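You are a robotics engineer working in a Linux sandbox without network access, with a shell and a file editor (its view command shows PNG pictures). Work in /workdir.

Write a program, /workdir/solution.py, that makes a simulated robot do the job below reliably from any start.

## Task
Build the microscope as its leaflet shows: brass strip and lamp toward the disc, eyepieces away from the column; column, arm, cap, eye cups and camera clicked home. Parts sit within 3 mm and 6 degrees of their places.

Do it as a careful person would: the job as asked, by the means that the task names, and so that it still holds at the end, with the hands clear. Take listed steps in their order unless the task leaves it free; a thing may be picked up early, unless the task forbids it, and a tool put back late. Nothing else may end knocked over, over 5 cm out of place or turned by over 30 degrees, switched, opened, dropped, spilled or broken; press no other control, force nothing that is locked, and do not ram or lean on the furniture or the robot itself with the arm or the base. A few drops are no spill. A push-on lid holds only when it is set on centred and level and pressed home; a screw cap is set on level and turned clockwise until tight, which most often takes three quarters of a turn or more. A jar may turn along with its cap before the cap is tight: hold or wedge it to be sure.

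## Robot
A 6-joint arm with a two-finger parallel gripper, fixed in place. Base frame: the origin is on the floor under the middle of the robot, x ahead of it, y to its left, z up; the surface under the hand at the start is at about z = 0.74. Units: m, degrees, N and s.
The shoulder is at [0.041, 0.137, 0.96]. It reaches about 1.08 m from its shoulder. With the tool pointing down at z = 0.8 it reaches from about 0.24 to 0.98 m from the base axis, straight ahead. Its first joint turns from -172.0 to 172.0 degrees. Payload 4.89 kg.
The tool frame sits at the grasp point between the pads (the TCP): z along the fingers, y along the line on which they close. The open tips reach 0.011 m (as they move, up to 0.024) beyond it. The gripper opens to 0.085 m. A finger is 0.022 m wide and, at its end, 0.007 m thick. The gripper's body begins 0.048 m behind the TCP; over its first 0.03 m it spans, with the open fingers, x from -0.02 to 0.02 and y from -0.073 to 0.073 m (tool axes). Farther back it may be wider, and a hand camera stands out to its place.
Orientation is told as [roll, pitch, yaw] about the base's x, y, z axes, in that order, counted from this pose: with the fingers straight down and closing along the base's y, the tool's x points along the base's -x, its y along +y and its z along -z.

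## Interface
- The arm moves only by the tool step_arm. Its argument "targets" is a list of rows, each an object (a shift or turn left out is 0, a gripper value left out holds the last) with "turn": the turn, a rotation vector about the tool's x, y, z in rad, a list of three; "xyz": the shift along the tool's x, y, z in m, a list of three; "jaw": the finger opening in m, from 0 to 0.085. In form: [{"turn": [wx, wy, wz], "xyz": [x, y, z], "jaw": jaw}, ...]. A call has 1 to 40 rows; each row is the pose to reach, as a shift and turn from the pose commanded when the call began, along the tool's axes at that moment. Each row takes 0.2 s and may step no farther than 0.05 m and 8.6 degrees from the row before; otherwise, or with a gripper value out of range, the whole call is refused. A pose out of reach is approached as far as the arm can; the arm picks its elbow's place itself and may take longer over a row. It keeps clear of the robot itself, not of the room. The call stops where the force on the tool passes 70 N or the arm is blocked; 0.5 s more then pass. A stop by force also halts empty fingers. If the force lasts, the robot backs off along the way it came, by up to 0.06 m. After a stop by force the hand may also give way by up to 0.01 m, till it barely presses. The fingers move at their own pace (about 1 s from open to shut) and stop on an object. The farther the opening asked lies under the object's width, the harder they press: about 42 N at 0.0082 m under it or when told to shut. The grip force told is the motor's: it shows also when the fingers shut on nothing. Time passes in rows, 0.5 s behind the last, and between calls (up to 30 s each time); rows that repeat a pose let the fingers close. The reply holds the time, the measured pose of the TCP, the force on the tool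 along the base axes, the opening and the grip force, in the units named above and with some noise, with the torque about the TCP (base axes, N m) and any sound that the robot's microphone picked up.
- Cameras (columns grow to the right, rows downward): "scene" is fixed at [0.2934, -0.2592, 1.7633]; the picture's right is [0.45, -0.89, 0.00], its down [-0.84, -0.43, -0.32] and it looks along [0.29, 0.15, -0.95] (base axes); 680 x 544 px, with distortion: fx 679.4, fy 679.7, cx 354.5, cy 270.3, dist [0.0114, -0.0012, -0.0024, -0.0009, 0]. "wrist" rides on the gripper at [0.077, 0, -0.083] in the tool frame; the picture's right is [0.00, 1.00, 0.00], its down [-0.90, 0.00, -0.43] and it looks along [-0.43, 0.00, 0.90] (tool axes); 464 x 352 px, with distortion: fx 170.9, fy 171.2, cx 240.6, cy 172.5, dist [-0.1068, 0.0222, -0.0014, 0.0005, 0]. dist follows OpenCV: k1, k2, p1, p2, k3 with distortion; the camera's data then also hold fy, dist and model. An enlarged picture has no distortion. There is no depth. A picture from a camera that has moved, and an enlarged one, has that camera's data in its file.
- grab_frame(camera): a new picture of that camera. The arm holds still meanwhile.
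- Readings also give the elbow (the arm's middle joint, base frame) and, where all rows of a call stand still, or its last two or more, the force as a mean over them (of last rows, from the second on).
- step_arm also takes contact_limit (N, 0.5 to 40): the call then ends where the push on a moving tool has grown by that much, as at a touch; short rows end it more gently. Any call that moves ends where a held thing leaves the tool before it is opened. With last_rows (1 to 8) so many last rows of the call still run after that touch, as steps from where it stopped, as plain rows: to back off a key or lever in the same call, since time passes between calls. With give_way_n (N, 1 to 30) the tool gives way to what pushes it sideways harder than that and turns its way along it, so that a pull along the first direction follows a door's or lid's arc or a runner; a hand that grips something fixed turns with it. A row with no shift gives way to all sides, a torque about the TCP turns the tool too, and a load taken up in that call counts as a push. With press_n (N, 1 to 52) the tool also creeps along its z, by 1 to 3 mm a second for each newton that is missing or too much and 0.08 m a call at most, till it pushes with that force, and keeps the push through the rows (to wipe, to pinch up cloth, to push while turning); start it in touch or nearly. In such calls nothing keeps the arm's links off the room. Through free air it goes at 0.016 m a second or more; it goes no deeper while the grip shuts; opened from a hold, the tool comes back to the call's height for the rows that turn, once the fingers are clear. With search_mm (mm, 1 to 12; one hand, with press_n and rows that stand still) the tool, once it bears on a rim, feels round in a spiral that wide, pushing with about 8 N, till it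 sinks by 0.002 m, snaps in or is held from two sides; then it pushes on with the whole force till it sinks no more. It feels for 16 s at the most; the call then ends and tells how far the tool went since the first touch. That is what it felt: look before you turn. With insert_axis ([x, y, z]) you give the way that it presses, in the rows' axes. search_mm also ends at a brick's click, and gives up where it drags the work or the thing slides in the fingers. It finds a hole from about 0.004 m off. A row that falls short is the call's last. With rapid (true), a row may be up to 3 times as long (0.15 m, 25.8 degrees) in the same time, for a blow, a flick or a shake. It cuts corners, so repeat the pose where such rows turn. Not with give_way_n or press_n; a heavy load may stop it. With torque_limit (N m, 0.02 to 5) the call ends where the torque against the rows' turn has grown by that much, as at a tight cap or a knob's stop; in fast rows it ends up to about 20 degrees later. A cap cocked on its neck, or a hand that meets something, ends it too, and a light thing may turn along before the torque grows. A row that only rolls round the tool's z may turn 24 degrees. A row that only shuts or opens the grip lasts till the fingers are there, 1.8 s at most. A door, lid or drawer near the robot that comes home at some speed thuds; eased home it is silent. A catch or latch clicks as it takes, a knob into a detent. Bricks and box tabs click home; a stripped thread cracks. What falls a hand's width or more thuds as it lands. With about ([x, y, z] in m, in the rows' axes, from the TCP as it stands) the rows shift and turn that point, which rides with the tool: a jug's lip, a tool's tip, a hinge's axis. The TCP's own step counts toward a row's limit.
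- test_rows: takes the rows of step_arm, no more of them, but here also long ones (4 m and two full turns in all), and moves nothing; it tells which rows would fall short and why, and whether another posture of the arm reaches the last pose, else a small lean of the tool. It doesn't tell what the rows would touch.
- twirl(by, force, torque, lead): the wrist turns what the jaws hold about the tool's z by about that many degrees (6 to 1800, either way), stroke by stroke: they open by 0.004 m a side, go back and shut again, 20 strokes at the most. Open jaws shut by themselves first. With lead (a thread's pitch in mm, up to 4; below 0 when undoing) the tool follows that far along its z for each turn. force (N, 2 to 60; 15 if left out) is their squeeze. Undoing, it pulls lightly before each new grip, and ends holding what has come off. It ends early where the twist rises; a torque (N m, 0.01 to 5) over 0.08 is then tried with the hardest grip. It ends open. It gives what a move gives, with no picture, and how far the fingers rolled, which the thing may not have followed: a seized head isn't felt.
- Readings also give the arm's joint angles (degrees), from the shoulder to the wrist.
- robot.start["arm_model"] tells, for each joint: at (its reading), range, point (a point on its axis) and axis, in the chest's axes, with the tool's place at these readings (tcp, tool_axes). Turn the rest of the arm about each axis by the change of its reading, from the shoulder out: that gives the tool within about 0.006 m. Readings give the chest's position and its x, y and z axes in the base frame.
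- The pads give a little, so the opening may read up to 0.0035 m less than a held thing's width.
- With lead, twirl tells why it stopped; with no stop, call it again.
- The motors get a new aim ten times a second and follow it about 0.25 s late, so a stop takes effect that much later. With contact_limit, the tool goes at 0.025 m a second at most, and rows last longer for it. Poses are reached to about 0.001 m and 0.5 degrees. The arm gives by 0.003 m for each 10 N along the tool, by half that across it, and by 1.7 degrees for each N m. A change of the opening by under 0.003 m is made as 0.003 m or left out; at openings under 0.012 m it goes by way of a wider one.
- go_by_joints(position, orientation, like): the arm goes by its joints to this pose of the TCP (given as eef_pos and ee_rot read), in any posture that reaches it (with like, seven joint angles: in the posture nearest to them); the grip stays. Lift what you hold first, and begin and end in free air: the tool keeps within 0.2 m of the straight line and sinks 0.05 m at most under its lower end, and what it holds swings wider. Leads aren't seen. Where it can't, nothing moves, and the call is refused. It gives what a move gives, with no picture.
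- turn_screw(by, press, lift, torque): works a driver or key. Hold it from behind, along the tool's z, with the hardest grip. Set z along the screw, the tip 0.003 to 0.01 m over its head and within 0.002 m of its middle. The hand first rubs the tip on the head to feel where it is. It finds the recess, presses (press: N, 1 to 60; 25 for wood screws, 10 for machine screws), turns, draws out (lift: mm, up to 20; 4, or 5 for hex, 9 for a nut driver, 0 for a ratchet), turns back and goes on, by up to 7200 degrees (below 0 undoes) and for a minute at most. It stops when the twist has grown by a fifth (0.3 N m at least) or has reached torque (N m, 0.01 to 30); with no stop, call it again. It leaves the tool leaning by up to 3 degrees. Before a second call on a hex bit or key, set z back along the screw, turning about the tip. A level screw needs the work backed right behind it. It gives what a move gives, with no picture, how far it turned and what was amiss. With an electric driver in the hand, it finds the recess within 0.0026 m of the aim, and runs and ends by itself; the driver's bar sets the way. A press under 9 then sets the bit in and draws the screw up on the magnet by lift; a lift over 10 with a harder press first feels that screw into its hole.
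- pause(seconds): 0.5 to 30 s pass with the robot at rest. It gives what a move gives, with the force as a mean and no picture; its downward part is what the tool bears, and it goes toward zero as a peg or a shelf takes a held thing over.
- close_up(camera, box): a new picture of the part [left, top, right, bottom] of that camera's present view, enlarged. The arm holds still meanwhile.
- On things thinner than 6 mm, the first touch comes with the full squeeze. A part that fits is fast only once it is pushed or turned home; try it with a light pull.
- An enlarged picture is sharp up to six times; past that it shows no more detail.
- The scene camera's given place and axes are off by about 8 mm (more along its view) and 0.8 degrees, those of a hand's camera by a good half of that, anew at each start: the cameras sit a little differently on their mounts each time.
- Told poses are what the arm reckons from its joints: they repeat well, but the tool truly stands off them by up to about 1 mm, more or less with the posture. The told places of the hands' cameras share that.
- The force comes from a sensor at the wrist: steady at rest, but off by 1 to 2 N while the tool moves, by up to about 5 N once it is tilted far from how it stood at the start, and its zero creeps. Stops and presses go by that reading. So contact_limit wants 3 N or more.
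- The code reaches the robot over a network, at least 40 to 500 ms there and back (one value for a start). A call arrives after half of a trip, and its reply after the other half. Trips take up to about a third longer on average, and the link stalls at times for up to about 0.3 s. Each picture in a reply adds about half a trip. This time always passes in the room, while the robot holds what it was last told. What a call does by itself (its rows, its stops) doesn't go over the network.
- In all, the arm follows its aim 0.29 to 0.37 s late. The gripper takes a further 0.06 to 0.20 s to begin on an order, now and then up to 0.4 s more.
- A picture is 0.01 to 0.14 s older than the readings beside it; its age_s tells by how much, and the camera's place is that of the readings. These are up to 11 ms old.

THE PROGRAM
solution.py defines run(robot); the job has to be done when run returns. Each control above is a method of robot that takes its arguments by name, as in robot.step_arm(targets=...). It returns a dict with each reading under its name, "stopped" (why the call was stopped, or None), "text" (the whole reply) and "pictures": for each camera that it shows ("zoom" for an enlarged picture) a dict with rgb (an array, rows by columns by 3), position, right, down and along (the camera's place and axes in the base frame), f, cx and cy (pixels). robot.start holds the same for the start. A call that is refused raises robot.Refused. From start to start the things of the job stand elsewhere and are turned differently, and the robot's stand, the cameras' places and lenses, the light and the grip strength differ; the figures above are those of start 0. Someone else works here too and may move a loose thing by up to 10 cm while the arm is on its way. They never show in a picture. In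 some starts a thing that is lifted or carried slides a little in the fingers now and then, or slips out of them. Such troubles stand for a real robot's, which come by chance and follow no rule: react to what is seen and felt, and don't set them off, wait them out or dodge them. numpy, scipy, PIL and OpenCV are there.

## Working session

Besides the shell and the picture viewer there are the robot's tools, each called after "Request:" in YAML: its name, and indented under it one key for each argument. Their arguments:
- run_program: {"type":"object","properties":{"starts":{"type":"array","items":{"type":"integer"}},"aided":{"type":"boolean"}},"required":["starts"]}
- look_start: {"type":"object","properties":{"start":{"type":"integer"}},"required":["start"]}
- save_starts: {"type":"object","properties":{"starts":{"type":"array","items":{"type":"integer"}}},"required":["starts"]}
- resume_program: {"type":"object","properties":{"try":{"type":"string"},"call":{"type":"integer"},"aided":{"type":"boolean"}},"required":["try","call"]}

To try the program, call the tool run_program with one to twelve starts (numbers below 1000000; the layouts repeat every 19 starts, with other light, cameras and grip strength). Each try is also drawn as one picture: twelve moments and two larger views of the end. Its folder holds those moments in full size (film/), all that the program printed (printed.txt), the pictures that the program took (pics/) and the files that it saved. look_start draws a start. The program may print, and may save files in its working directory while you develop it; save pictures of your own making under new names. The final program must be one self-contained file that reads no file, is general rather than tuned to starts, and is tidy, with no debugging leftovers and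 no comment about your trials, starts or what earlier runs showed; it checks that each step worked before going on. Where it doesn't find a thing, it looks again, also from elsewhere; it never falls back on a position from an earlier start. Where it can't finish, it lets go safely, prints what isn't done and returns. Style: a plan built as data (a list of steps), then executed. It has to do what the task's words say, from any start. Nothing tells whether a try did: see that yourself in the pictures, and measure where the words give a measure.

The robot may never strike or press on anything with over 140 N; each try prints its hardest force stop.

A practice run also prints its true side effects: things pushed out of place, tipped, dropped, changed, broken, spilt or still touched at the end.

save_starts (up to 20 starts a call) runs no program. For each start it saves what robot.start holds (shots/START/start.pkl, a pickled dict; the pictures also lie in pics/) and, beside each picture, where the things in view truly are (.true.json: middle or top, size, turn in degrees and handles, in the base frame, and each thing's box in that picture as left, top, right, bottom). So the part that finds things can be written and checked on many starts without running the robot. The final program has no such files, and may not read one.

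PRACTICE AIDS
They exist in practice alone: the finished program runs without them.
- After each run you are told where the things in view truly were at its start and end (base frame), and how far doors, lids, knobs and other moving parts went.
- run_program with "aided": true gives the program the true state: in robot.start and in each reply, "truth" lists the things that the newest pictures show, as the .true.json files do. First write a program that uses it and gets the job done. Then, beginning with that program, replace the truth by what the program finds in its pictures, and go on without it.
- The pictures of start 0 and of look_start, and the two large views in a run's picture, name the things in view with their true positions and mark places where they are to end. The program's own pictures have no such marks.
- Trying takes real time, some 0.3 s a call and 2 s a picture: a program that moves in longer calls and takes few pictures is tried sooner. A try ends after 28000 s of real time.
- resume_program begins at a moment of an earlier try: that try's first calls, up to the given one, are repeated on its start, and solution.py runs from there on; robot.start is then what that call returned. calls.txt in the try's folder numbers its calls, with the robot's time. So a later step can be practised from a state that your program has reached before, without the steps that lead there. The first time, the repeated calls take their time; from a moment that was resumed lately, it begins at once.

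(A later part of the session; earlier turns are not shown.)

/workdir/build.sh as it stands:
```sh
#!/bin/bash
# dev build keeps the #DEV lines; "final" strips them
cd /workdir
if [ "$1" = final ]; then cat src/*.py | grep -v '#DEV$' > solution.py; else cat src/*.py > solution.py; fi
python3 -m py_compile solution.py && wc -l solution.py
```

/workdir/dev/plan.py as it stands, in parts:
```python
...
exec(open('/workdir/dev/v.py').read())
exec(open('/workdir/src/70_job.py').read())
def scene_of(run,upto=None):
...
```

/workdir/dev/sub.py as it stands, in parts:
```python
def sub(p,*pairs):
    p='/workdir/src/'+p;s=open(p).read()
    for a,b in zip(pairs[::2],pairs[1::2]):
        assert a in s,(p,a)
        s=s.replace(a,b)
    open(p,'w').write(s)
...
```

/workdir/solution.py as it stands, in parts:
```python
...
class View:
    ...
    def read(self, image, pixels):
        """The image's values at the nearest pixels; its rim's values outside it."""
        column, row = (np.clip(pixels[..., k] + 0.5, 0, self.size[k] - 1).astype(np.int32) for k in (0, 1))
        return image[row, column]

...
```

Request:
run_program:
  starts: [19,21,22,23,27,29,30,34,35,36,37]

```text
start 19: the program crashed; ended at 102 s after 53 calls; force stops 0; side effects: none; picture: runs/016_start19/film.png
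truly, at the start (base frame, m): microscope foot middle [0.556, -0.13, 0.773], turned -90.0 degrees; black stage disc middle [0.461, 0.205, 0.753], turned -90.0 degrees; spot lamp middle [0.697, 0.286, 0.775], turned -33.0 degrees; black spacer sleeve middle [0.555, 0.229, 0.77], turned 3.0 degrees; zoom body middle [0.66, -0.276, 0.783], turned -42.0 degrees; binocular head middle [0.492, -0.295, 0.788], turned -90.0 degrees; eyepiece middle [0.577, -0.348, 0.769], turned 47.0 degrees; eyepiece middle [0.631, -0.46, 0.769], turned -90.0 degrees; silver camera adapter middle [0.47, -0.374, 0.768], turned -99.0 degrees; square column middle [0.631, 0.14, 0.843], turned -90.0 degrees; focus arm middle [0.544, 0.04, 0.769], turned -90.0 degrees; column cap middle [0.475, 0.137, 0.756], turned -78.0 degrees; grey eye cup middle [0.659, -0.363, 0.755], turned 109.0 degrees; grey eye cup middle [0.562, -0.437, 0.755], turned 63.0 degrees; blue camera middle [0.456, -0.465, 0.768], turned -90.0 degrees; green work board middle [0.536, -0.13, 0.757], turned -90.0 degrees
truly, at the end (base frame, m): microscope foot middle [0.556, -0.13, 0.773], turned -90.0 degrees; black stage disc middle [0.536, -0.129, 0.769], turned -106.0 degrees; spot lamp middle [0.697, 0.286, 0.775], turned -33.0 degrees; black spacer sleeve middle [0.555, 0.229, 0.77], turned 3.0 degrees; zoom body middle [0.66, -0.276, 0.783], turned -42.0 degrees; binocular head middle [0.492, -0.295, 0.788], turned -90.0 degrees; eyepiece middle [0.577, -0.348, 0.769], turned 47.0 degrees; eyepiece middle [0.631, -0.46, 0.769], turned -90.0 degrees; silver camera adapter middle [0.47, -0.374, 0.768], turned -99.0 degrees; square column middle [0.631, 0.14, 0.843], turned -90.0 degrees; focus arm middle [0.544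, 0.04, 0.769], turned -90.0 degrees; column cap middle [0.475, 0.137, 0.756], turned -78.0 degrees; grey eye cup middle [0.659, -0.363, 0.755], turned 109.0 degrees; grey eye cup middle [0.562, -0.437, 0.755], turned 63.0 degrees; blue camera middle [0.456, -0.465, 0.768], turned -90.0 degrees; green work board middle [0.536, -0.13, 0.757], turned -90.0 degrees
Traceback (most recent call last):
  File "solution.py", line 2077, in run
    job.do(step)
    ~~~~~~^^^^^^
  File "solution.py", line 1997, in do
    return self.build_in(step)
           ~~~~~~~~~~~~~^^^^^^
  File "solution.py", line 1938, in build_in
    self.confirm(step, self.let_go())
    ~~~~~~~~~~~~^^^^^^^^^^^^^^^^^^^^^
  File "solution.py", line 1964, in confirm
    quality, thing.place = rated[rated[0][0] < 0.87 * rated[1][0]]
                           ~~~~~^^^^^^^^^^^^^^^^^^^^^^^^^^^^^^^^^^
TypeError: list indices must be integers or slices, not numpy.bool

start 21: the program crashed; ended at 157 s after 73 calls; force stops 0; side effects: none; picture: runs/016_start21/film.png
truly, at the start (base frame, m): microscope foot middle [0.556, 0.02, 0.773], turned -90.0 degrees; black stage disc middle [0.461, 0.355, 0.753], turned -90.0 degrees; spot lamp middle [0.7, 0.399, 0.775], turned -23.0 degrees; black spacer sleeve middle [0.547, 0.435, 0.762], turned -11.0 degrees; zoom body middle [0.68, -0.187, 0.783], turned 64.0 degrees; binocular head middle [0.438, -0.144, 0.788], turned -10.0 degrees; eyepiece middle [0.602, -0.197, 0.769], turned 136.0 degrees; eyepiece middle [0.614, -0.327, 0.769], turned -68.0 degrees; silver camera adapter middle [0.456, -0.24, 0.768], turned -90.0 degrees; square column middle [0.631, 0.29, 0.843], turned -90.0 degrees; focus arm middle [0.473, 0.197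, 0.769], turned 99.0 degrees; column cap middle [0.441, 0.281, 0.756], turned 139.0 degrees; grey eye cup middle [0.576, -0.271, 0.755], turned 109.0 degrees; grey eye cup middle [0.551, -0.32, 0.755], turned 90.0 degrees; blue camera middle [0.456, -0.315, 0.768], turned -90.0 degrees
truly, at the end (base frame, m): microscope foot middle [0.556, 0.02, 0.773], turned -90.0 degrees; black stage disc middle [0.536, 0.02, 0.769], turned -150.0 degrees; spot lamp middle [0.7, 0.399, 0.775], turned -23.0 degrees; black spacer sleeve middle [0.547, 0.435, 0.762], turned -11.0 degrees; zoom body middle [0.68, -0.187, 0.783], turned 64.0 degrees; binocular head middle [0.438, -0.144, 0.788], turned -10.0 degrees; eyepiece middle [0.602, -0.197, 0.769], turned 136.0 degrees; eyepiece middle [0.614, -0.327, 0.769], turned -68.0 degrees; silver camera adapter middle [0.456, -0.24, 0.768], turned -90.0 degrees; square column middle [0.631, 0.29, 0.843], turned -90.0 degrees; focus arm middle [0.473, 0.197, 0.769], turned 99.0 degrees; column cap middle [0.441, 0.281, 0.756], turned 140.0 degrees; grey eye cup middle [0.576, -0.271, 0.755], turned 109.0 degrees; grey eye cup middle [0.551, -0.32, 0.755], turned 90.0 degrees; blue camera middle [0.456, -0.315, 0.768], turned -90.0 degrees; green work board middle [0.536, 0.02, 0.757], turned -90.0 degrees
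Traceback (most recent call last):
  File "solution.py", line 2077, in run
    job.do(step)
    ~~~~~~^^^^^^
  File "solution.py", line 1997, in do
    return self.build_in(step)
           ~~~~~~~~~~~~~^^^^^^
  File "solution.py", line 1938, in build_in
    self.confirm(step, self.let_go())
    ~~~~~~~~~~~~^^^^^^^^^^^^^^^^^^^^^
  File "solution.py", line 1964, in confirm
    quality, thing.place = rated[rated[0][0] < 0.87 * rated[1][0]]
                           ~~~~~^^^^^^^^^^^^^^^^^^^^^^^^^^^^^^^^^^
TypeError: list indices must be integers or slices, not numpy.bool

start 22: the program crashed; ended at 117 s after 73 calls; force stops 0; side effects: none; picture: runs/016_start22/film.png
truly, at the start (base frame, m): microscope foot middle [0.556, -0.13, 0.773], turned -90.0 degrees; black stage disc middle [0.478, 0.219, 0.753], turned 50.0 degrees; spot lamp middle [0.663, 0.241, 0.783], turned -114.0 degrees; black spacer sleeve middle [0.373, 0.165, 0.767], turned -142.0 degrees; zoom body middle [0.412, -0.285, 0.783], turned 84.0 degrees; binocular head middle [0.492, -0.295, 0.788], turned -90.0 degrees; eyepiece middle [0.467, -0.392, 0.769], turned 119.0 degrees; eyepiece middle [0.59, -0.484, 0.769], turned -170.0 degrees; silver camera adapter middle [0.568, -0.331, 0.768], turned 174.0 degrees; square column middle [0.631, 0.14, 0.843], turned -90.0 degrees; focus arm middle [0.544, 0.04, 0.769], turned -90.0 degrees; column cap middle [0.456, 0.13, 0.756], turned -90.0 degrees; grey eye cup middle [0.65, -0.325, 0.755], turned 39.0 degrees; grey eye cup middle [0.546, -0.401, 0.755], turned 69.0 degrees; blue camera middle [0.456, -0.465, 0.768], turned -90.0 degrees; folded orange t-shirt middle [0.56, 0.486, 0.769], turned -89.0 degrees
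truly, at the end (base frame, m): microscope foot middle [0.556, -0.13, 0.773], turned -90.0 degrees; black stage disc middle [0.536, -0.13, 0.769], turned 7.0 degrees; spot lamp middle [0.663, 0.241, 0.783], turned -114.0 degrees; black spacer sleeve middle [0.373, 0.165, 0.767], turned -142.0 degrees; zoom body middle [0.412, -0.285, 0.783], turned 84.0 degrees; binocular head middle [0.492, -0.295, 0.788], turned -90.0 degrees; eyepiece middle [0.467, -0.392, 0.769], turned 119.0 degrees; eyepiece middle [0.59, -0.484, 0.769], turned -170.0 degrees; silver camera adapter middle [0.568, -0.331, 0.768], turned 174.0 degrees; square column middle [0.631, 0.14, 0.843], turned -90.0 degrees; focus arm middle [0.544, 0.04, 0.769], turned -90.0 degrees; column cap middle [0.456, 0.13, 0.756], turned -90.0 degrees; grey eye cup middle [0.65, -0.325, 0.755], turned 39.0 degrees; grey eye cup middle [0.546, -0.401, 0.755], turned 69.0 degrees; blue camera middle [0.456, -0.465, 0.768], turned -90.0 degrees; green work board middle [0.536, -0.13, 0.757], turned -90.0 degrees
Traceback (most recent call last):
  File "solution.py", line 2077, in run
    job.do(step)
    ~~~~~~^^^^^^
  File "solution.py", line 1997, in do
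    return self.build_in(step)
           ~~~~~~~~~~~~~^^^^^^
  File "solution.py", line 1938, in build_in
    self.confirm(step, self.let_go())
    ~~~~~~~~~~~~^^^^^^^^^^^^^^^^^^^^^
  File "solution.py", line 1964, in confirm
    quality, thing.place = rated[rated[0][0] < 0.87 * rated[1][0]]
                           ~~~~~^^^^^^^^^^^^^^^^^^^^^^^^^^^^^^^^^^
TypeError: list indices must be integers or slices, not numpy.bool

start 23: the program crashed; ended at 101 s after 53 calls; force stops 0; side effects: none; picture: runs/016_start23/film.png
truly, at the start (base frame, m): microscope foot middle [0.614, -0.035, 0.773], turned -91.0 degrees; black stage disc middle [0.524, 0.301, 0.753], turned -91.0 degrees; spot lamp middle [0.751, 0.367, 0.775], turned -163.0 degrees; black spacer sleeve middle [0.556, 0.383, 0.762], turned 156.0 degrees; zoom body middle [0.705, -0.169, 0.783], turned 4.0 degrees; binocular head middle [0.503, -0.208, 0.788], turned -125.0 degrees; eyepiece middle [0.674, -0.3, 0.769], turned 84.0 degrees; eyepiece middle [0.618, -0.248, 0.769], turned 9.0 degrees; silver camera adapter middle [0.655, -0.39, 0.768], turned -82.0 degrees; square column middle [0.693, 0.234, 0.843], turned -91.0 degrees; focus arm middle [0.604, 0.135, 0.769], turned -91.0 degrees; column cap middle [0.549, 0.218, 0.756], turned -39.0 degrees; grey eye cup middle [0.559, -0.311, 0.755], turned -109.0 degrees; grey eye cup middle [0.604, -0.375, 0.755], turned 89.0 degrees; blue camera middle [0.509, -0.368, 0.768], turned -91.0 degrees; green work board middle [0.594, -0.035, 0.757], turned -91.0 degrees
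truly, at the end (base frame, m): microscope foot middle [0.614, -0.035, 0.773], turned -91.0 degrees; black stage disc middle [0.594, -0.035, 0.769], turned -135.0 degrees; spot lamp middle [0.751, 0.367, 0.775], turned -163.0 degrees; black spacer sleeve middle [0.556, 0.383, 0.762], turned 156.0 degrees; zoom body middle [0.705, -0.169, 0.783], turned 4.0 degrees; binocular head middle [0.503, -0.208, 0.788], turned -125.0 degrees; eyepiece middle [0.618, -0.248, 0.769], turned 9.0 degrees; square column middle [0.693, 0.234, 0.843], turned -91.0 degrees; focus arm middle [0.604, 0.135, 0.769], turned -91.0 degrees; column cap middle [0.549, 0.218, 0.756], turned -39.0 degrees; grey eye cup middle [0.559, -0.311, 0.755], turned -109.0 degrees; grey eye cup middle [0.604, -0.375, 0.755], turned 89.0 degrees; blue camera middle [0.509, -0.368, 0.768], turned -91.0 degrees; green work board middle [0.594, -0.035, 0.757], turned -91.0 degrees; microscope leaflet middle [0.901, -0.104, 0.873], turned -99.0 degrees
Traceback (most recent call last):
  File "solution.py", line 2077, in run
    job.do(step)
    ~~~~~~^^^^^^
  File "solution.py", line 1997, in do
    return self.build_in(step)
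           ~~~~~~~~~~~~~^^^^^^
  File "solution.py", line 1938, in build_in
    self.confirm(step, self.let_go())
    ~~~~~~~~~~~~^^^^^^^^^^^^^^^^^^^^^
  File "solution.py", line 1964, in confirm
    quality, thing.place = rated[rated[0][0] < 0.87 * rated[1][0]]
                           ~~~~~^^^^^^^^^^^^^^^^^^^^^^^^^^^^^^^^^^
TypeError: list indices must be integers or slices, not numpy.bool

start 27: the program crashed; ended at 94 s after 53 calls; force stops 0; side effects: none; picture: runs/016_start27/film.png
truly, at the start (base frame, m): microscope foot middle [0.656, -0.03, 0.773], turned -90.0 degrees; black stage disc middle [0.561, 0.305, 0.753], turned -90.0 degrees; spot lamp middle [0.774, 0.09, 0.783], turned 124.0 degrees; black spacer sleeve middle [0.63, 0.38, 0.762], turned -60.0 degrees; zoom body middle [0.775, -0.175, 0.783], turned 139.0 degrees; binocular head middle [0.612, -0.228, 0.788], turned -2.0 degrees; eyepiece middle [0.731, -0.29, 0.769], turned -90.0 degrees; eyepiece middle [0.731, -0.36, 0.769], turned -90.0 degrees; silver camera adapter middle [0.556, -0.29, 0.768], turned -90.0 degrees; square column middle [0.731, 0.24, 0.843], turned -90.0 degrees; focus arm middle [0.643, 0.14, 0.769], turned -90.0 degrees; column cap middle [0.556, 0.23, 0.756], turned -90.0 degrees; grey eye cup middle [0.676, -0.311, 0.755], turned 128.0 degrees; grey eye cup middle [0.657, -0.393, 0.755], turned -168.0 degrees; blue camera middle [0.556, -0.365, 0.768], turned -90.0 degrees; green work board middle [0.636, -0.03, 0.757], turned -90.0 degrees
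truly, at the end (base frame, m): microscope foot middle [0.656, -0.03, 0.773], turned -90.0 degrees; black stage disc middle [0.637, -0.03, 0.769], turned -133.0 degrees; spot lamp middle [0.774, 0.09, 0.783], turned 124.0 degrees; zoom body middle [0.775, -0.175, 0.783], turned 139.0 degrees; binocular head middle [0.612, -0.228, 0.788], turned -2.0 degrees; eyepiece middle [0.731, -0.29, 0.769], turned -90.0 degrees; eyepiece middle [0.731, -0.36, 0.769], turned -90.0 degrees; silver camera adapter middle [0.556, -0.29, 0.768], turned -90.0 degrees; focus arm middle [0.643, 0.14, 0.769], turned -90.0 degrees; column cap middle [0.556, 0.23, 0.756], turned -90.0 degrees; grey eye cup middle [0.676, -0.311, 0.755], turned 128.0 degrees; grey eye cup middle [0.657, -0.393, 0.755], turned -168.0 degrees; blue camera middle [0.556, -0.365, 0.768], turned -90.0 degrees; green work board middle [0.636, -0.03, 0.757], turned -90.0 degrees; microscope leaflet middle [0.949, -0.156, 0.873], turned -96.0 degrees
Traceback (most recent call last):
  File "solution.py", line 2077, in run
    job.do(step)
    ~~~~~~^^^^^^
  File "solution.py", line 1997, in do
    return self.build_in(step)
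           ~~~~~~~~~~~~~^^^^^^
  File "solution.py", line 1938, in build_in
    self.confirm(step, self.let_go())
    ~~~~~~~~~~~~^^^^^^^^^^^^^^^^^^^^^
  File "solution.py", line 1964, in confirm
    quality, thing.place = rated[rated[0][0] < 0.87 * rated[1][0]]
                           ~~~~~^^^^^^^^^^^^^^^^^^^^^^^^^^^^^^^^^^
TypeError: list indices must be integers or slices, not numpy.bool

start 29: the program crashed; ended at 99 s after 53 calls; force stops 0; side effects: none; picture: runs/016_start29/film.png
truly, at the start (base frame, m): microscope foot middle [0.65, -0.069, 0.773], turned -89.0 degrees; black stage disc middle [0.555, 0.252, 0.753], turned -175.0 degrees; spot lamp middle [0.76, 0.067, 0.783], turned 112.0 degrees; black spacer sleeve middle [0.637, 0.268, 0.77], turned -55.0 degrees; zoom body middle [0.775, -0.289, 0.783], turned -126.0 degrees; binocular head middle [0.536, -0.218, 0.788], turned 2.0 degrees; eyepiece middle [0.641, -0.277, 0.769], turned -179.0 degrees; eyepiece middle [0.75, -0.4, 0.769], turned 166.0 degrees; silver camera adapter middle [0.553, -0.33, 0.768], turned -89.0 degrees; square column middle [0.722, 0.202, 0.843], turned -89.0 degrees; focus arm middle [0.616, 0.082, 0.769], turned 102.0 degrees; column cap middle [0.549, 0.18, 0.756], turned 97.0 degrees; grey eye cup middle [0.656, -0.332, 0.755], turned 100.0 degrees; grey eye cup middle [0.634, -0.384, 0.755], turned -20.0 degrees; blue camera middle [0.553, -0.405, 0.768], turned -89.0 degrees; address label middle [0.599, -0.55, 0.815], turned -90.0 degrees
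truly, at the end (base frame, m): microscope foot middle [0.65, -0.069, 0.773], turned -89.0 degrees; black stage disc middle [0.63, -0.069, 0.769], turned 140.0 degrees; spot lamp middle [0.76, 0.067, 0.783], turned 112.0 degrees; black spacer sleeve middle [0.637, 0.268, 0.77], turned -55.0 degrees; zoom body middle [0.775, -0.289, 0.783], turned -126.0 degrees; binocular head middle [0.536, -0.218, 0.788], turned 2.0 degrees; eyepiece middle [0.641, -0.277, 0.769], turned -179.0 degrees; eyepiece middle [0.75, -0.4, 0.769], turned 166.0 degrees; silver camera adapter middle [0.553, -0.33, 0.768], turned -89.0 degrees; square column middle [0.722, 0.202, 0.843], turned -89.0 degrees; focus arm middle [0.616, 0.082, 0.769], turned 102.0 degrees; column cap middle [0.549, 0.18, 0.756], turned 97.0 degrees; grey eye cup middle [0.656, -0.332, 0.755], turned 100.0 degrees; grey eye cup middle [0.634, -0.384, 0.755], turned -20.0 degrees; blue camera middle [0.553, -0.405, 0.768], turned -89.0 degrees; green work board middle [0.63, -0.069, 0.757], turned -89.0 degrees
Traceback (most recent call last):
  File "solution.py", line 2077, in run
    job.do(step)
    ~~~~~~^^^^^^
  File "solution.py", line 1997, in do
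    return self.build_in(step)
           ~~~~~~~~~~~~~^^^^^^
  File "solution.py", line 1938, in build_in
    self.confirm(step, self.let_go())
    ~~~~~~~~~~~~^^^^^^^^^^^^^^^^^^^^^
  File "solution.py", line 1964, in confirm
    quality, thing.place = rated[rated[0][0] < 0.87 * rated[1][0]]
                           ~~~~~^^^^^^^^^^^^^^^^^^^^^^^^^^^^^^^^^^
TypeError: list indices must be integers or slices, not numpy.bool

start 30: the program crashed; ended at 110 s after 53 calls; force stops 0; side effects: none; picture: runs/016_start30/film.png
truly, at the start (base frame, m): microscope foot middle [0.656, -0.03, 0.773], turned -90.0 degrees; black stage disc middle [0.536, 0.306, 0.753], turned -150.0 degrees; spot lamp middle [0.789, 0.382, 0.775], turned -56.0 degrees; black spacer sleeve middle [0.698, 0.377, 0.762], turned -14.0 degrees; zoom body middle [0.772, -0.344, 0.783], turned 103.0 degrees; binocular head middle [0.538, -0.184, 0.788], turned -76.0 degrees; eyepiece middle [0.683, -0.246, 0.769], turned 100.0 degrees; eyepiece middle [0.707, -0.341, 0.769], turned -71.0 degrees; silver camera adapter middle [0.614, -0.233, 0.768], turned 89.0 degrees; square column middle [0.731, 0.24, 0.843], turned -90.0 degrees; focus arm middle [0.666, 0.137, 0.769], turned 75.0 degrees; column cap middle [0.539, 0.231, 0.756], turned 152.0 degrees; grey eye cup middle [0.552, -0.282, 0.755], turned 19.0 degrees; grey eye cup middle [0.651, -0.302, 0.755], turned -174.0 degrees; blue camera middle [0.556, -0.365, 0.768], turned -90.0 degrees; address label middle [0.599, -0.5, 0.815], turned -90.0 degrees
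truly, at the end (base frame, m): microscope foot middle [0.656, -0.03, 0.773], turned -90.0 degrees; black stage disc middle [0.636, -0.03, 0.769], turned 167.0 degrees; spot lamp middle [0.789, 0.382, 0.775], turned -56.0 degrees; black spacer sleeve middle [0.698, 0.377, 0.762], turned -14.0 degrees; zoom body middle [0.772, -0.344, 0.783], turned 103.0 degrees; binocular head middle [0.538, -0.184, 0.788], turned -76.0 degrees; eyepiece middle [0.683, -0.246, 0.769], turned 100.0 degrees; eyepiece middle [0.707, -0.341, 0.769], turned -71.0 degrees; silver camera adapter middle [0.614, -0.233, 0.768], turned 89.0 degrees; square column middle [0.731, 0.24, 0.843], turned -90.0 degrees; focus arm middle [0.666, 0.137, 0.769], turned 75.0 degrees; column cap middle [0.539, 0.231, 0.756], turned 152.0 degrees; grey eye cup middle [0.552, -0.282, 0.755], turned 19.0 degrees; grey eye cup middle [0.651, -0.302, 0.755], turned -174.0 degrees; blue camera middle [0.556, -0.365, 0.768], turned -90.0 degrees; green work board middle [0.636, -0.03, 0.757], turned -90.0 degrees
Traceback (most recent call last):
  File "solution.py", line 2077, in run
    job.do(step)
    ~~~~~~^^^^^^
  File "solution.py", line 1997, in do
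    return self.build_in(step)
           ~~~~~~~~~~~~~^^^^^^
  File "solution.py", line 1938, in build_in
    self.confirm(step, self.let_go())
    ~~~~~~~~~~~~^^^^^^^^^^^^^^^^^^^^^
  File "solution.py", line 1964, in confirm
    quality, thing.place = rated[rated[0][0] < 0.87 * rated[1][0]]
                           ~~~~~^^^^^^^^^^^^^^^^^^^^^^^^^^^^^^^^^^
TypeError: list indices must be integers or slices, not numpy.bool

start 34: the program crashed; ended at 116 s after 53 calls; force stops 0; side effects: none; picture: runs/016_start34/film.png
truly, at the start (base frame, m): microscope foot middle [0.656, 0.02, 0.773], turned -90.0 degrees; black stage disc middle [0.561, 0.355, 0.753], turned -90.0 degrees; spot lamp middle [0.807, 0.28, 0.775], turned -21.0 degrees; black spacer sleeve middle [0.484, 0.414, 0.766], turned -66.0 degrees; zoom body middle [0.498, -0.173, 0.783], turned 78.0 degrees; binocular head middle [0.592, -0.145, 0.788], turned -90.0 degrees; eyepiece middle [0.601, -0.259, 0.769], turned -82.0 degrees; eyepiece middle [0.731, -0.31, 0.769], turned -90.0 degrees; silver camera adapter middle [0.698, -0.19, 0.768], turned 33.0 degrees; square column middle [0.731, 0.29, 0.843], turned -90.0 degrees; focus arm middle [0.643, 0.19, 0.769], turned -90.0 degrees; column cap middle [0.534, 0.268, 0.756], turned 118.0 degrees; grey eye cup middle [0.663, -0.333, 0.755], turned 137.0 degrees; grey eye cup middle [0.758, -0.184, 0.755], turned 17.0 degrees; blue camera middle [0.582, -0.335, 0.768], turned 46.0 degrees; address label middle [0.599, -0.45, 0.815], turned -90.0 degrees
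truly, at the end (base frame, m): microscope foot middle [0.656, 0.02, 0.773], turned -90.0 degrees; black stage disc middle [0.637, 0.02, 0.77], turned -152.0 degrees; spot lamp middle [0.807, 0.28, 0.775], turned -21.0 degrees; black spacer sleeve middle [0.484, 0.414, 0.766], turned -66.0 degrees; zoom body middle [0.498, -0.173, 0.783], turned 78.0 degrees; binocular head middle [0.592, -0.145, 0.788], turned -90.0 degrees; eyepiece middle [0.601, -0.259, 0.769], turned -82.0 degrees; eyepiece middle [0.731, -0.31, 0.769], turned -90.0 degrees; silver camera adapter middle [0.698, -0.19, 0.768], turned 33.0 degrees; square column middle [0.731, 0.29, 0.843], turned -90.0 degrees; focus arm middle [0.643, 0.19, 0.769], turned -90.0 degrees; column cap middle [0.534, 0.268, 0.756], turned 118.0 degrees; grey eye cup middle [0.663, -0.333, 0.755], turned 137.0 degrees; grey eye cup middle [0.758, -0.184, 0.755], turned 17.0 degrees; blue camera middle [0.582, -0.335, 0.768], turned 46.0 degrees; green work board middle [0.636, 0.02, 0.757], turned -90.0 degrees
Traceback (most recent call last):
  File "solution.py", line 2077, in run
    job.do(step)
    ~~~~~~^^^^^^
  File "solution.py", line 1997, in do
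    return self.build_in(step)
           ~~~~~~~~~~~~~^^^^^^
  File "solution.py", line 1938, in build_in
    self.confirm(step, self.let_go())
    ~~~~~~~~~~~~^^^^^^^^^^^^^^^^^^^^^
  File "solution.py", line 1964, in confirm
    quality, thing.place = rated[rated[0][0] < 0.87 * rated[1][0]]
                           ~~~~~^^^^^^^^^^^^^^^^^^^^^^^^^^^^^^^^^^
TypeError: list indices must be integers or slices, not numpy.bool

start 35: the program crashed; ended at 113 s after 53 calls; force stops 0; side effects: none; picture: runs/016_start35/film.png
truly, at the start (base frame, m): microscope foot middle [0.606, 0.02, 0.773], turned -90.0 degrees; black stage disc middle [0.496, 0.379, 0.753], turned -50.0 degrees; spot lamp middle [0.72, 0.306, 0.783], turned 106.0 degrees; black spacer sleeve middle [0.58, 0.331, 0.77], turned -4.0 degrees; zoom body middle [0.671, -0.13, 0.783], turned -90.0 degrees; binocular head middle [0.491, -0.155, 0.788], turned -173.0 degrees; eyepiece middle [0.604, -0.2, 0.769], turned -2.0 degrees; eyepiece middle [0.703, -0.309, 0.769], turned 103.0 degrees; silver camera adapter middle [0.656, -0.302, 0.768], turned 97.0 degrees; square column middle [0.681, 0.29, 0.843], turned -90.0 degrees; focus arm middle [0.548, 0.168, 0.769], turned -99.0 degrees; column cap middle [0.506, 0.28, 0.756], turned -90.0 degrees; grey eye cup middle [0.551, -0.244, 0.755], turned -98.0 degrees; grey eye cup middle [0.689, -0.193, 0.755], turned 47.0 degrees; blue camera middle [0.538, -0.309, 0.768], turned -61.0 degrees; address label middle [0.549, -0.45, 0.815], turned -90.0 degrees
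truly, at the end (base frame, m): microscope foot middle [0.606, 0.02, 0.773], turned -90.0 degrees; black stage disc middle [0.586, 0.02, 0.769], turned -108.0 degrees; spot lamp middle [0.72, 0.306, 0.783], turned 106.0 degrees; black spacer sleeve middle [0.58, 0.331, 0.77], turned -4.0 degrees; zoom body middle [0.671, -0.13, 0.783], turned -90.0 degrees; binocular head middle [0.491, -0.155, 0.788], turned -173.0 degrees; eyepiece middle [0.604, -0.2, 0.769], turned -2.0 degrees; eyepiece middle [0.703, -0.309, 0.769], turned 103.0 degrees; silver camera adapter middle [0.656, -0.302, 0.768], turned 97.0 degrees; square column middle [0.681, 0.29, 0.843], turned -90.0 degrees; focus arm middle [0.548, 0.168, 0.769], turned -99.0 degrees; column cap middle [0.506, 0.28, 0.756], turned -90.0 degrees; grey eye cup middle [0.551, -0.244, 0.755], turned -98.0 degrees; grey eye cup middle [0.689, -0.193, 0.755], turned 47.0 degrees; blue camera middle [0.538, -0.309, 0.768], turned -61.0 degrees; green work board middle [0.586, 0.02, 0.757], turned -90.0 degrees
Traceback (most recent call last):
  File "solution.py", line 2077, in run
    job.do(step)
    ~~~~~~^^^^^^
  File "solution.py", line 1997, in do
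    return self.build_in(step)
           ~~~~~~~~~~~~~^^^^^^
  File "solution.py", line 1938, in build_in
    self.confirm(step, self.let_go())
    ~~~~~~~~~~~~^^^^^^^^^^^^^^^^^^^^^
  File "solution.py", line 1964, in confirm
    quality, thing.place = rated[rated[0][0] < 0.87 * rated[1][0]]
                           ~~~~~^^^^^^^^^^^^^^^^^^^^^^^^^^^^^^^^^^
TypeError: list indices must be integers or slices, not numpy.bool

start 36: the program crashed; ended at 102 s after 53 calls; force stops 0; side effects: none; picture: runs/016_start36/film.png
truly, at the start (base frame, m): microscope foot middle [0.556, -0.03, 0.773], turned -90.0 degrees; black stage disc middle [0.461, 0.305, 0.753], turned -90.0 degrees; spot lamp middle [0.637, 0.384, 0.775], turned 96.0 degrees; black spacer sleeve middle [0.374, 0.325, 0.768], turned -150.0 degrees; zoom body middle [0.671, -0.221, 0.783], turned 151.0 degrees; binocular head middle [0.492, -0.195, 0.788], turned -90.0 degrees; eyepiece middle [0.665, -0.311, 0.769], turned -25.0 degrees; eyepiece middle [0.631, -0.36, 0.769], turned -90.0 degrees; silver camera adapter middle [0.47, -0.28, 0.768], turned 116.0 degrees; square column middle [0.631, 0.24, 0.843], turned -90.0 degrees; focus arm middle [0.543, 0.14, 0.769], turned -90.0 degrees; column cap middle [0.432, 0.223, 0.756], turned 10.0 degrees; grey eye cup middle [0.55, -0.281, 0.755], turned 152.0 degrees; grey eye cup middle [0.589, -0.225, 0.755], turned 75.0 degrees; blue camera middle [0.462, -0.395, 0.768], turned 70.0 degrees; address label middle [0.499, -0.5, 0.815], turned -90.0 degrees
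truly, at the end (base frame, m): microscope foot middle [0.556, -0.03, 0.773], turned -90.0 degrees; black stage disc middle [0.536, -0.03, 0.769], turned -135.0 degrees; spot lamp middle [0.637, 0.384, 0.775], turned 96.0 degrees; black spacer sleeve middle [0.374, 0.325, 0.768], turned -150.0 degrees; zoom body middle [0.671, -0.221, 0.783], turned 151.0 degrees; binocular head middle [0.492, -0.195, 0.788], turned -90.0 degrees; eyepiece middle [0.665, -0.311, 0.769], turned -25.0 degrees; eyepiece middle [0.631, -0.36, 0.769], turned -90.0 degrees; silver camera adapter middle [0.47, -0.28, 0.768], turned 116.0 degrees; square column middle [0.631, 0.24, 0.843], turned -90.0 degrees; focus arm middle [0.543, 0.14, 0.769], turned -90.0 degrees; column cap middle [0.432, 0.223, 0.756], turned 10.0 degrees; grey eye cup middle [0.55, -0.281, 0.755], turned 152.0 degrees; grey eye cup middle [0.589, -0.225, 0.755], turned 75.0 degrees; blue camera middle [0.462, -0.395, 0.768], turned 70.0 degrees; green work board middle [0.536, -0.03, 0.757], turned -90.0 degrees
Traceback (most recent call last):
  File "solution.py", line 2077, in run
    job.do(step)
    ~~~~~~^^^^^^
  File "solution.py", line 1997, in do
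    return self.build_in(step)
           ~~~~~~~~~~~~~^^^^^^
  File "solution.py", line 1938, in build_in
    self.confirm(step, self.let_go())
    ~~~~~~~~~~~~^^^^^^^^^^^^^^^^^^^^^
  File "solution.py", line 1964, in confirm
    quality, thing.place = rated[rated[0][0] < 0.87 * rated[1][0]]
                           ~~~~~^^^^^^^^^^^^^^^^^^^^^^^^^^^^^^^^^^
TypeError: list indices must be integers or slices, not numpy.bool

start 37: the program crashed; ended at 95 s after 53 calls; force stops 0; side effects: none; picture: runs/016_start37/film.png
truly, at the start (base frame, m): microscope foot middle [0.606, -0.03, 0.773], turned -90.0 degrees; black stage disc middle [0.511, 0.305, 0.753], turned -90.0 degrees; spot lamp middle [0.755, 0.382, 0.775], turned 114.0 degrees; black spacer sleeve middle [0.644, 0.383, 0.762], turned -55.0 degrees; zoom body middle [0.731, -0.179, 0.783], turned 76.0 degrees; binocular head middle [0.542, -0.195, 0.788], turned -90.0 degrees; eyepiece middle [0.71, -0.312, 0.769], turned 117.0 degrees; eyepiece middle [0.692, -0.386, 0.769], turned 112.0 degrees; silver camera adapter middle [0.533, -0.277, 0.768], turned 1.0 degrees; square column middle [0.681, 0.24, 0.843], turned -90.0 degrees; focus arm middle [0.575, 0.128, 0.769], turned -78.0 degrees; column cap middle [0.477, 0.239, 0.756], turned 85.0 degrees; grey eye cup middle [0.637, -0.217, 0.755], turned 152.0 degrees; grey eye cup middle [0.599, -0.283, 0.755], turned 48.0 degrees; blue camera middle [0.603, -0.345, 0.768], turned -107.0 degrees; green work board middle [0.586, -0.03, 0.757], turned -90.0 degrees
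truly, at the end (base frame, m): microscope foot middle [0.606, -0.03, 0.773], turned -90.0 degrees; black stage disc middle [0.586, -0.03, 0.769], turned -132.0 degrees; spot lamp middle [0.755, 0.382, 0.775], turned 114.0 degrees; black spacer sleeve middle [0.644, 0.383, 0.762], turned -55.0 degrees; zoom body middle [0.731, -0.179, 0.783], turned 76.0 degrees; binocular head middle [0.542, -0.195, 0.788], turned -90.0 degrees; eyepiece middle [0.71, -0.312, 0.769], turned 117.0 degrees; eyepiece middle [0.692, -0.386, 0.769], turned 112.0 degrees; square column middle [0.681, 0.24, 0.843], turned -90.0 degrees; focus arm middle [0.575, 0.128, 0.769], turned -78.0 degrees; column cap middle [0.477, 0.239, 0.756], turned 85.0 degrees; grey eye cup middle [0.637, -0.217, 0.755], turned 153.0 degrees; grey eye cup middle [0.599, -0.283, 0.755], turned 49.0 degrees; blue camera middle [0.603, -0.345, 0.768], turned -107.0 degrees; green work board middle [0.586, -0.03, 0.757], turned -90.0 degrees; microscope leaflet middle [0.893, -0.127, 0.873], turned -90.0 degrees
Traceback (most recent call last):
  File "solution.py", line 2077, in run
    job.do(step)
    ~~~~~~^^^^^^
  File "solution.py", line 1997, in do
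    return self.build_in(step)
           ~~~~~~~~~~~~~^^^^^^
  File "solution.py", line 1938, in build_in
    self.confirm(step, self.let_go())
    ~~~~~~~~~~~~^^^^^^^^^^^^^^^^^^^^^
  File "solution.py", line 1964, in confirm
    quality, thing.place = rated[rated[0][0] < 0.87 * rated[1][0]]
                           ~~~~~^^^^^^^^^^^^^^^^^^^^^^^^^^^^^^^^^^
TypeError: list indices must be integers or slices, not numpy.bool
```

```bash
cd /workdir && cat dev/sub.py && cat > tmp/e1.py <<'EOF'
exec(open('dev/sub.py').read())
sub('70_job.py', "rated[rated[0][0] < 0.87 * rated[1][0]]", "rated[int(rated[0][0] < 0.87 * rated[1][0])]")
EOF
python3 tmp/e1.py; ./build.sh; python3 -m pyflakes solution.py 2>&1 | head; sed -n 316,346p src/70_job.py; cat src/05_dev.py src/10_geometry.py
```

```text
def sub(p,*pairs):
    p='/workdir/src/'+p;s=open(p).read()
    for a,b in zip(pairs[::2],pairs[1::2]):
        assert a in s,(p,a)
        s=s.replace(a,b)
    open(p,'w').write(s)
def cut(p,a,b,new):
    p='/workdir/src/'+p;s=open(p).read();i=s.index(a);j=len(s) if b is None else s.index(b,i)
    open(p,'w').write(s[:i]+new+s[j:])
2085 solution.py
python3.13: No module named pyflakes
                raise Misplaced(f"something is in the way of the {name}")
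            self.sight(thing, views, 3 * MM)
            arm.set_jaw(max(grasp.width - SQUEEZE, 0))
            log(f'  shut width {arm.jaw * 1000:.1f} of {grasp.width * 1000:.1f} force {arm.reading["finger_force"]}', arm.force, 'miss', show(tool, arm.tool))  #DEV
            if not -0.0065 < arm.jaw - grasp.width < 0.004:
                arm.set_jaw(grasp.opening)
                raise Misplaced(f"the fingers missed the {name}")
        except Mishap:
            arm.slide(backed(tool, HOVER), 0.012)
            raise
        self.held, self.grasp = thing, Grasp(inverse(thing.place) @ arm.tool, grasp.width, 0.0)
        thing.place = None

    def lift(self):
        if not self.arm.advance(0.04 * Z, 0.005, contact_limit=15):
            self.check_hold()
            raise Mishap(f"the {self.held.kind.name} did not come up")
        self.check_grip(spread(0.7, 0.4, 1.0, 1.5))

    def check_hold(self):
        if self.held and (self.arm.jaw < self.grasp.width - 0.0075 or self.arm.lost_hold):
            name, self.held = self.held.kind.name, None
            self.arm.slide(backed(self.arm.aim, 0.03), 0.012)
            raise Misplaced(f"the {name} slipped out of the fingers")

    def check_grip(self, usual, also=()):
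        """Looks at the held thing, with some more points in the picture, and corrects the grasp."""
        self.check_hold()
        shape, others = self.held.shape, self.scene.solids()
        view = self.camera.look(np.array([*apply(self.arm.tool @ inverse(self.grasp.tool), shape.points), *also]), 3.0)
        quality, place = refit(shape, view.tool @ inverse(self.grasp.tool), [view], others, usual, slip_spread(), view.tool)
import numpy as np, cv2, time as _time, pickle as _pickle  #DEV
np.set_printoptions(precision=2, suppress=True, linewidth=200)  #DEV
_DEV = {'n': 0, 't': 0.0, 'views': None}  #DEV
_LOG = open("log.txt", "w") if __name__ != "__main__" else None  #DEV
def log(*a): print(f"[{_DEV['t']:6.1f}]", *a, flush=True, file=_LOG)  #DEV
def show(a, b, shape=None, axes=None):  #DEV
    m = np.zeros(3) if shape is None else shape.middle; R = np.eye(3) if axes is None else axes[:3, :3]  #DEV
    return f"{(apply(b, m) - apply(a, m)) @ R * 1000}{np.degrees(vector_of(b @ inverse(a))) @ R}".replace('  ', ' ')  #DEV
def snap(tag, view, items):  #DEV
    im = (255 * (np.clip(view.rgb, 0, 255) / 255.) ** .75).astype(np.uint8); _DEV['n'] += 1  #DEV
    for i, (S, T) in enumerate(items):  #DEV
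        if not view.may_show(apply(T, S.middle), S.radius): continue  #DEV
        P = apply(T, S.outline(apply(inverse(T), view.eye), 300, lambda p: view.shows(apply(T, p)))[1])  #DEV
        u = np.round(view.pixels(P[~view.hidden(P, items[:i] + items[i + 1:])])).astype(int)  #DEV
        im[u[:, 1], u[:, 0]] = [(255, 0, 0), (255, 255, 0), (0, 255, 255), (255, 0, 255)][i % 4]  #DEV
    name = f"v{_DEV['n']:03d}_{tag.replace(' ', '_')}"; cv2.imwrite(name + '.png', im[..., ::-1])  #DEV
    names = {v.shape if isinstance(v, Kind) else v: k for k, v in globals().items() if isinstance(v, (Kind, Shape))}  #DEV
    with open('views.pkl', 'ab') as f: _pickle.dump((name, np.clip(view.rgb + .5, 0, 255).astype(np.uint8), view.known, view.f, view.centre, view.tool, view.jaw, view.source.mount, [(names.get(S), T) for S, T in items]), f)  #DEV
import functools
import itertools
from dataclasses import dataclass, field

import cv2
import numpy as np
from scipy.spatial.transform import Rotation

MM = 0.001
X, Y, Z = np.eye(3)


# ---------------------------------------------------------------------------
# Poses (4 x 4 matrices)
# ---------------------------------------------------------------------------

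def pose(position=(0, 0, 0), rotation=None):
    out = np.eye(4)
    out[:3, 3] = position
    if rotation is not None:
        out[:3, :3] = rotation
    return out


def shift(x=0.0, y=0.0, z=0.0):
    return pose((x, y, z))


def rotation_of(vector):
    return cv2.Rodrigues(np.asarray(vector, float))[0]


def vector_of(rotation):
    return Rotation.from_matrix(rotation[:3, :3]).as_rotvec()


def turn(axis, degrees):
    return pose(rotation=rotation_of(np.radians(degrees) * np.asarray(axis, float)))


def inverse(p):
    return np.linalg.inv(p)


def apply(p, points):
    return np.asarray(points) @ p[:3, :3].T + p[:3, 3]


def moved(p, offset):
    """The pose, shifted along the base axes."""
    return pose(offset) @ p


def nudged(p, step):
    """The pose after a small shift and turn (six numbers) in its own axes."""
    return p @ pose(step[:3], rotation_of(step[3:]))


def twist(p):
    return np.r_[p[:3, 3], vector_of(p)]


def unit(v):
    v = np.asarray(v, float)
    return v / np.maximum(np.linalg.norm(v, axis=-1, keepdims=True), 1e-12)


def angle_between(a, b):
    return np.degrees(np.arccos(np.clip(unit(a) @ unit(b), -1, 1)))


def swing(a, b):
    """The shortest rotation that takes direction a to direction b."""
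    axis = np.cross(a, b)
    if np.linalg.norm(axis) < 1e-9:
        axis = np.cross(a, X if abs(a[0]) < 0.9 else Y)
    return rotation_of(unit(axis) * np.radians(angle_between(a, b)))


def heading(p):
    return np.degrees(np.arctan2(p[1, 0], p[0, 0]))


# ---------------------------------------------------------------------------
# Shapes
# ---------------------------------------------------------------------------

WHITE, DARK, BLUE, METAL, GLASS, BRASS, GREEN = range(7)


@dataclass
class Loft:
    """A solid through cross-sections (half x, half y, corner radius, z, tone of the next band), in mm."""
    rings: list
    place: np.ndarray = field(default_factory=pose)
    is_round: bool = False

    def slabs(self):
        """Rounded boxes (half x, half y, corner radius, low z, high z) that enclose the solid."""
        slabs = []
        for a, b in zip(self.rings, self.rings[1:]):
            section = list(max(a, b)[:3])
            if b[3] > a[3] and slabs and slabs[-1][:3] == section:
                slabs[-1][4] = b[3]
            elif b[3] > a[3]:
                slabs.append([*section, a[3], b[3]])
        return np.array(slabs, float)


def lathe(*profile, place=None):
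    """A solid of revolution from (radius, z, tone) points."""
    return Loft([(r, r, r, z, tone) for r, z, tone in profile], pose() if place is None else place, True)


def block(half_x, half_y, corner, low, high, tone, bevel=0.0, hole=None, place=None):
    """A rounded block; `hole` is (half width, z of its floor) of a square hole from the top."""
    inner = (half_x - bevel, half_y - bevel, max(corner - bevel, 0.0))
    through = hole is not None and hole[1] <= low
    rings = [(hole[0], hole[0], 0, low) if through else (0, 0, 0, low), (*inner, low)]
    if bevel:
        rings += [(half_x, half_y, corner, low + bevel), (half_x, half_y, corner, high - bevel)]
    rings.append((*inner, high))
    if hole is None:
        rings.append((0, 0, 0, high))
    else:
        rings += [(hole[0], hole[0], 0, high), (hole[0], hole[0], 0, hole[1])]
    return Loft([(*ring, tone) for ring in rings], pose() if place is None else place)


class Shape:
    """A mesh of lofts that tells which of its edges and faces an eye sees."""

    def __init__(self, *lofts):
        self.lofts = lofts
        self.points = np.zeros((0, 3))
        self.quads, self.edges, self.sides = (np.zeros((0, n), int) for n in (4, 2, 2))
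        self.normals, self.tones, self.creases = np.zeros((0, 3)), np.zeros(0, int), np.zeros(0, bool)
        for loft in lofts:
            self._add(loft)
        corners = self.points[self.quads]
        self.centres = corners.mean(1)
        self.areas = np.linalg.norm(np.cross(corners[:, 2] - corners[:, 0], corners[:, 3] - corners[:, 1]), axis=1) / 2
        self.middle = (self.points.min(0) + self.points.max(0)) / 2
        self.radius = np.linalg.norm(self.points - self.middle, axis=1).max()
        self.skin = np.r_[self.surface(250), self.points[::max(1, len(self.points) // 100)]]

    def _add(self, loft):
        rings = np.array(loft.rings, float)
        if loft.is_round:
            angles, quadrant = np.arange(32) * np.pi / 16, np.zeros((32, 2))
        else:
            angles = (np.arange(4)[:, None] + np.linspace(0, 1, 5)).ravel() * np.pi / 2
            quadrant = np.repeat([[1, 1], [-1, 1], [-1, -1], [1, -1]], 5, axis=0)
        rays = np.c_[np.cos(angles), np.sin(angles)]
        outward = unit(rays + np.roll(rays, -1, 0))
        flat = (rings[:, None, :2] - rings[:, None, 2:3]) * quadrant + rings[:, None, 2:3] * rays
        count, n = len(rings), len(angles)
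        points = np.dstack([flat, np.repeat(rings[:, 3:4], n, 1)]) * MM
        widening = (np.diff(flat, axis=0) * outward).sum(2)
        normals = unit(np.dstack([np.diff(rings[:, 3])[:, None, None] * outward, -widening]))
        vertex = len(self.points) + np.arange(count * n).reshape(count, n)
        face = len(self.quads) + np.arange((count - 1) * n).reshape(count - 1, n)
        ahead, tones = np.roll(vertex, -1, 1), rings[:-1, 4].astype(int)
        edges = [np.dstack([vertex[:-1], vertex[1:]]).reshape(-1, 2)]
        sides = [np.dstack([np.roll(face, 1, 1), face]).reshape(-1, 2)]
        sharp = (np.maximum(rings[:-1, 2], rings[1:, 2]) < 1) & (np.diff(rings[:, 3]) != 0)
        creases = [(sharp[:, None] & (np.arange(n) % 5 == 2) & (not loft.is_round)).ravel()]
        closed = np.allclose(rings[0, :4], rings[-1, :4])
        for k in range(0 if closed else 1, count - 1):
            edges.append(np.c_[vertex[k], ahead[k]])
            sides.append(np.c_[face[k - 1], face[k]])
            creases.append(((normals[k - 1] * normals[k]).sum(1) < 0.85) | (tones[k - 1] != tones[k]))
        self.points = np.r_[self.points, apply(loft.place, points.reshape(-1, 3))]
        self.quads = np.r_[self.quads, np.dstack([vertex[:-1], ahead[:-1], ahead[1:], vertex[1:]]).reshape(-1, 4)]
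        self.normals = np.r_[self.normals, normals.reshape(-1, 3) @ loft.place[:3, :3].T]
        self.tones = np.r_[self.tones, np.repeat(tones, n)]
        self.edges = np.concatenate([self.edges, *edges])
        self.sides = np.concatenate([self.sides, *sides])
        self.creases = np.concatenate([self.creases, *creases])

    def clearance(self, points):
        """The distance of points (in its frame) from the shape, holes filled; below 0 inside it."""
        nearest = np.full(len(points), np.inf)
        for loft in self.lofts:
            local = apply(inverse(loft.place), points)[:, None] / MM
            half_x, half_y, corner, low, high = loft.slabs.T
            x, y = np.abs(local[..., 0]) - half_x + corner, np.abs(local[..., 1]) - half_y + corner
            side = np.hypot(np.maximum(x, 0), np.maximum(y, 0)) + np.minimum(np.maximum(x, y), 0) - corner
            end = np.maximum(low - local[..., 2], local[..., 2] - high)
            distance = np.hypot(np.maximum(side, 0), np.maximum(end, 0)) + np.minimum(np.maximum(side, end), 0)
            nearest = np.minimum(nearest, distance.min(1) * MM)
        return nearest

    def facing(self, eye):
        return ((eye - self.centres) * self.normals).sum(1)

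    def hides(self, eye, points):
        """Which of the points lie behind this shape as seen from the eye (all in its frame)."""
        hidden = np.zeros(len(points), bool)
        rays, centre = unit(points - eye), self.middle - eye
        near = np.linalg.norm(centre - (rays @ centre)[:, None] * rays, axis=1) < self.radius
        height = self.facing(eye)
        front = (height > 1e-6) & (self.areas > 1e-9)
        if near.any() and front.any():
            corners = self.points[self.quads[front]] - eye
            walls = unit(np.cross(np.roll(corners, -1, 1), corners)).astype(np.float32)
            inside = (points[near] - eye) @ self.normals[front].T + height[front] < -0.15 * MM
            for k in range(4):
                inside &= rays[near].astype(np.float32) @ walls[:, k].T > -1e-6
            hidden[near] = inside.any(1)
        return hidden

    def outline(self, eye, count, wanted=None):
        """Up to `count` evenly spread visible edge points, as (edge numbers, points, directions);
        `wanted` tells which points are of use."""
        front = (self.facing(eye) > 0)[self.sides]
        live = np.flatnonzero((front[:, 0] != front[:, 1]) | (self.creases & front.any(1)))
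        start, end = self.points[self.edges[live, 0]], self.points[self.edges[live, 1]]
        lengths = np.linalg.norm(unit(end - eye) - unit(start - eye), axis=1)
        total = np.cumsum(lengths)
        marks = (np.arange(8 * count) + 0.5) * total[-1] / (8 * count)
        k = np.searchsorted(total, marks)
        points = end[k] + (start[k] - end[k]) * ((total[k] - marks) / lengths[k])[:, None]
        chosen = np.arange(len(k)) if wanted is None else np.flatnonzero(wanted(points))
        chosen = chosen[::max(1, round(len(chosen) / count))]
        chosen = chosen[~self.hides(eye, points[chosen])]
        return live[k[chosen]], points[chosen], unit(end - start)[k[chosen]]

    def contrasts(self, eye, edges):
        """How surely these edges show: those between two faces of one tone may not."""
        sides = self.sides[edges]
        plain = (self.facing(eye)[sides] > 0).all(1) & (self.tones[sides[:, 0]] == self.tones[sides[:, 1]])
        return np.where(plain, 0.4, 1.0)

    def patches(self, eye, count):
        """Up to `count` evenly spread visible surface points, as (face numbers, points)."""
        return self._spread(self.areas * np.maximum(self.facing(eye), 0), count, eye)

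    def surface(self, count):
        return self._spread(self.areas, count, None)[1]

    def _spread(self, weights, count, eye):
        total = np.cumsum(weights)
        k = np.searchsorted(total, (np.arange(count) + 0.5) * total[-1] / count)
        u, v = (0.1 + 0.8 * (np.arange(count)[:, None] * step % 1) for step in (0.7549, 0.5698))
        a, b, c, d = self.points[self.quads[k]].transpose(1, 0, 2)
        points = (a * (1 - u) + b * u) * (1 - v) + (d * (1 - u) + c * u) * v
        seen = np.ones(count, bool) if eye is None else ~self.hides(eye, points)
        return k[seen], points[seen]
```

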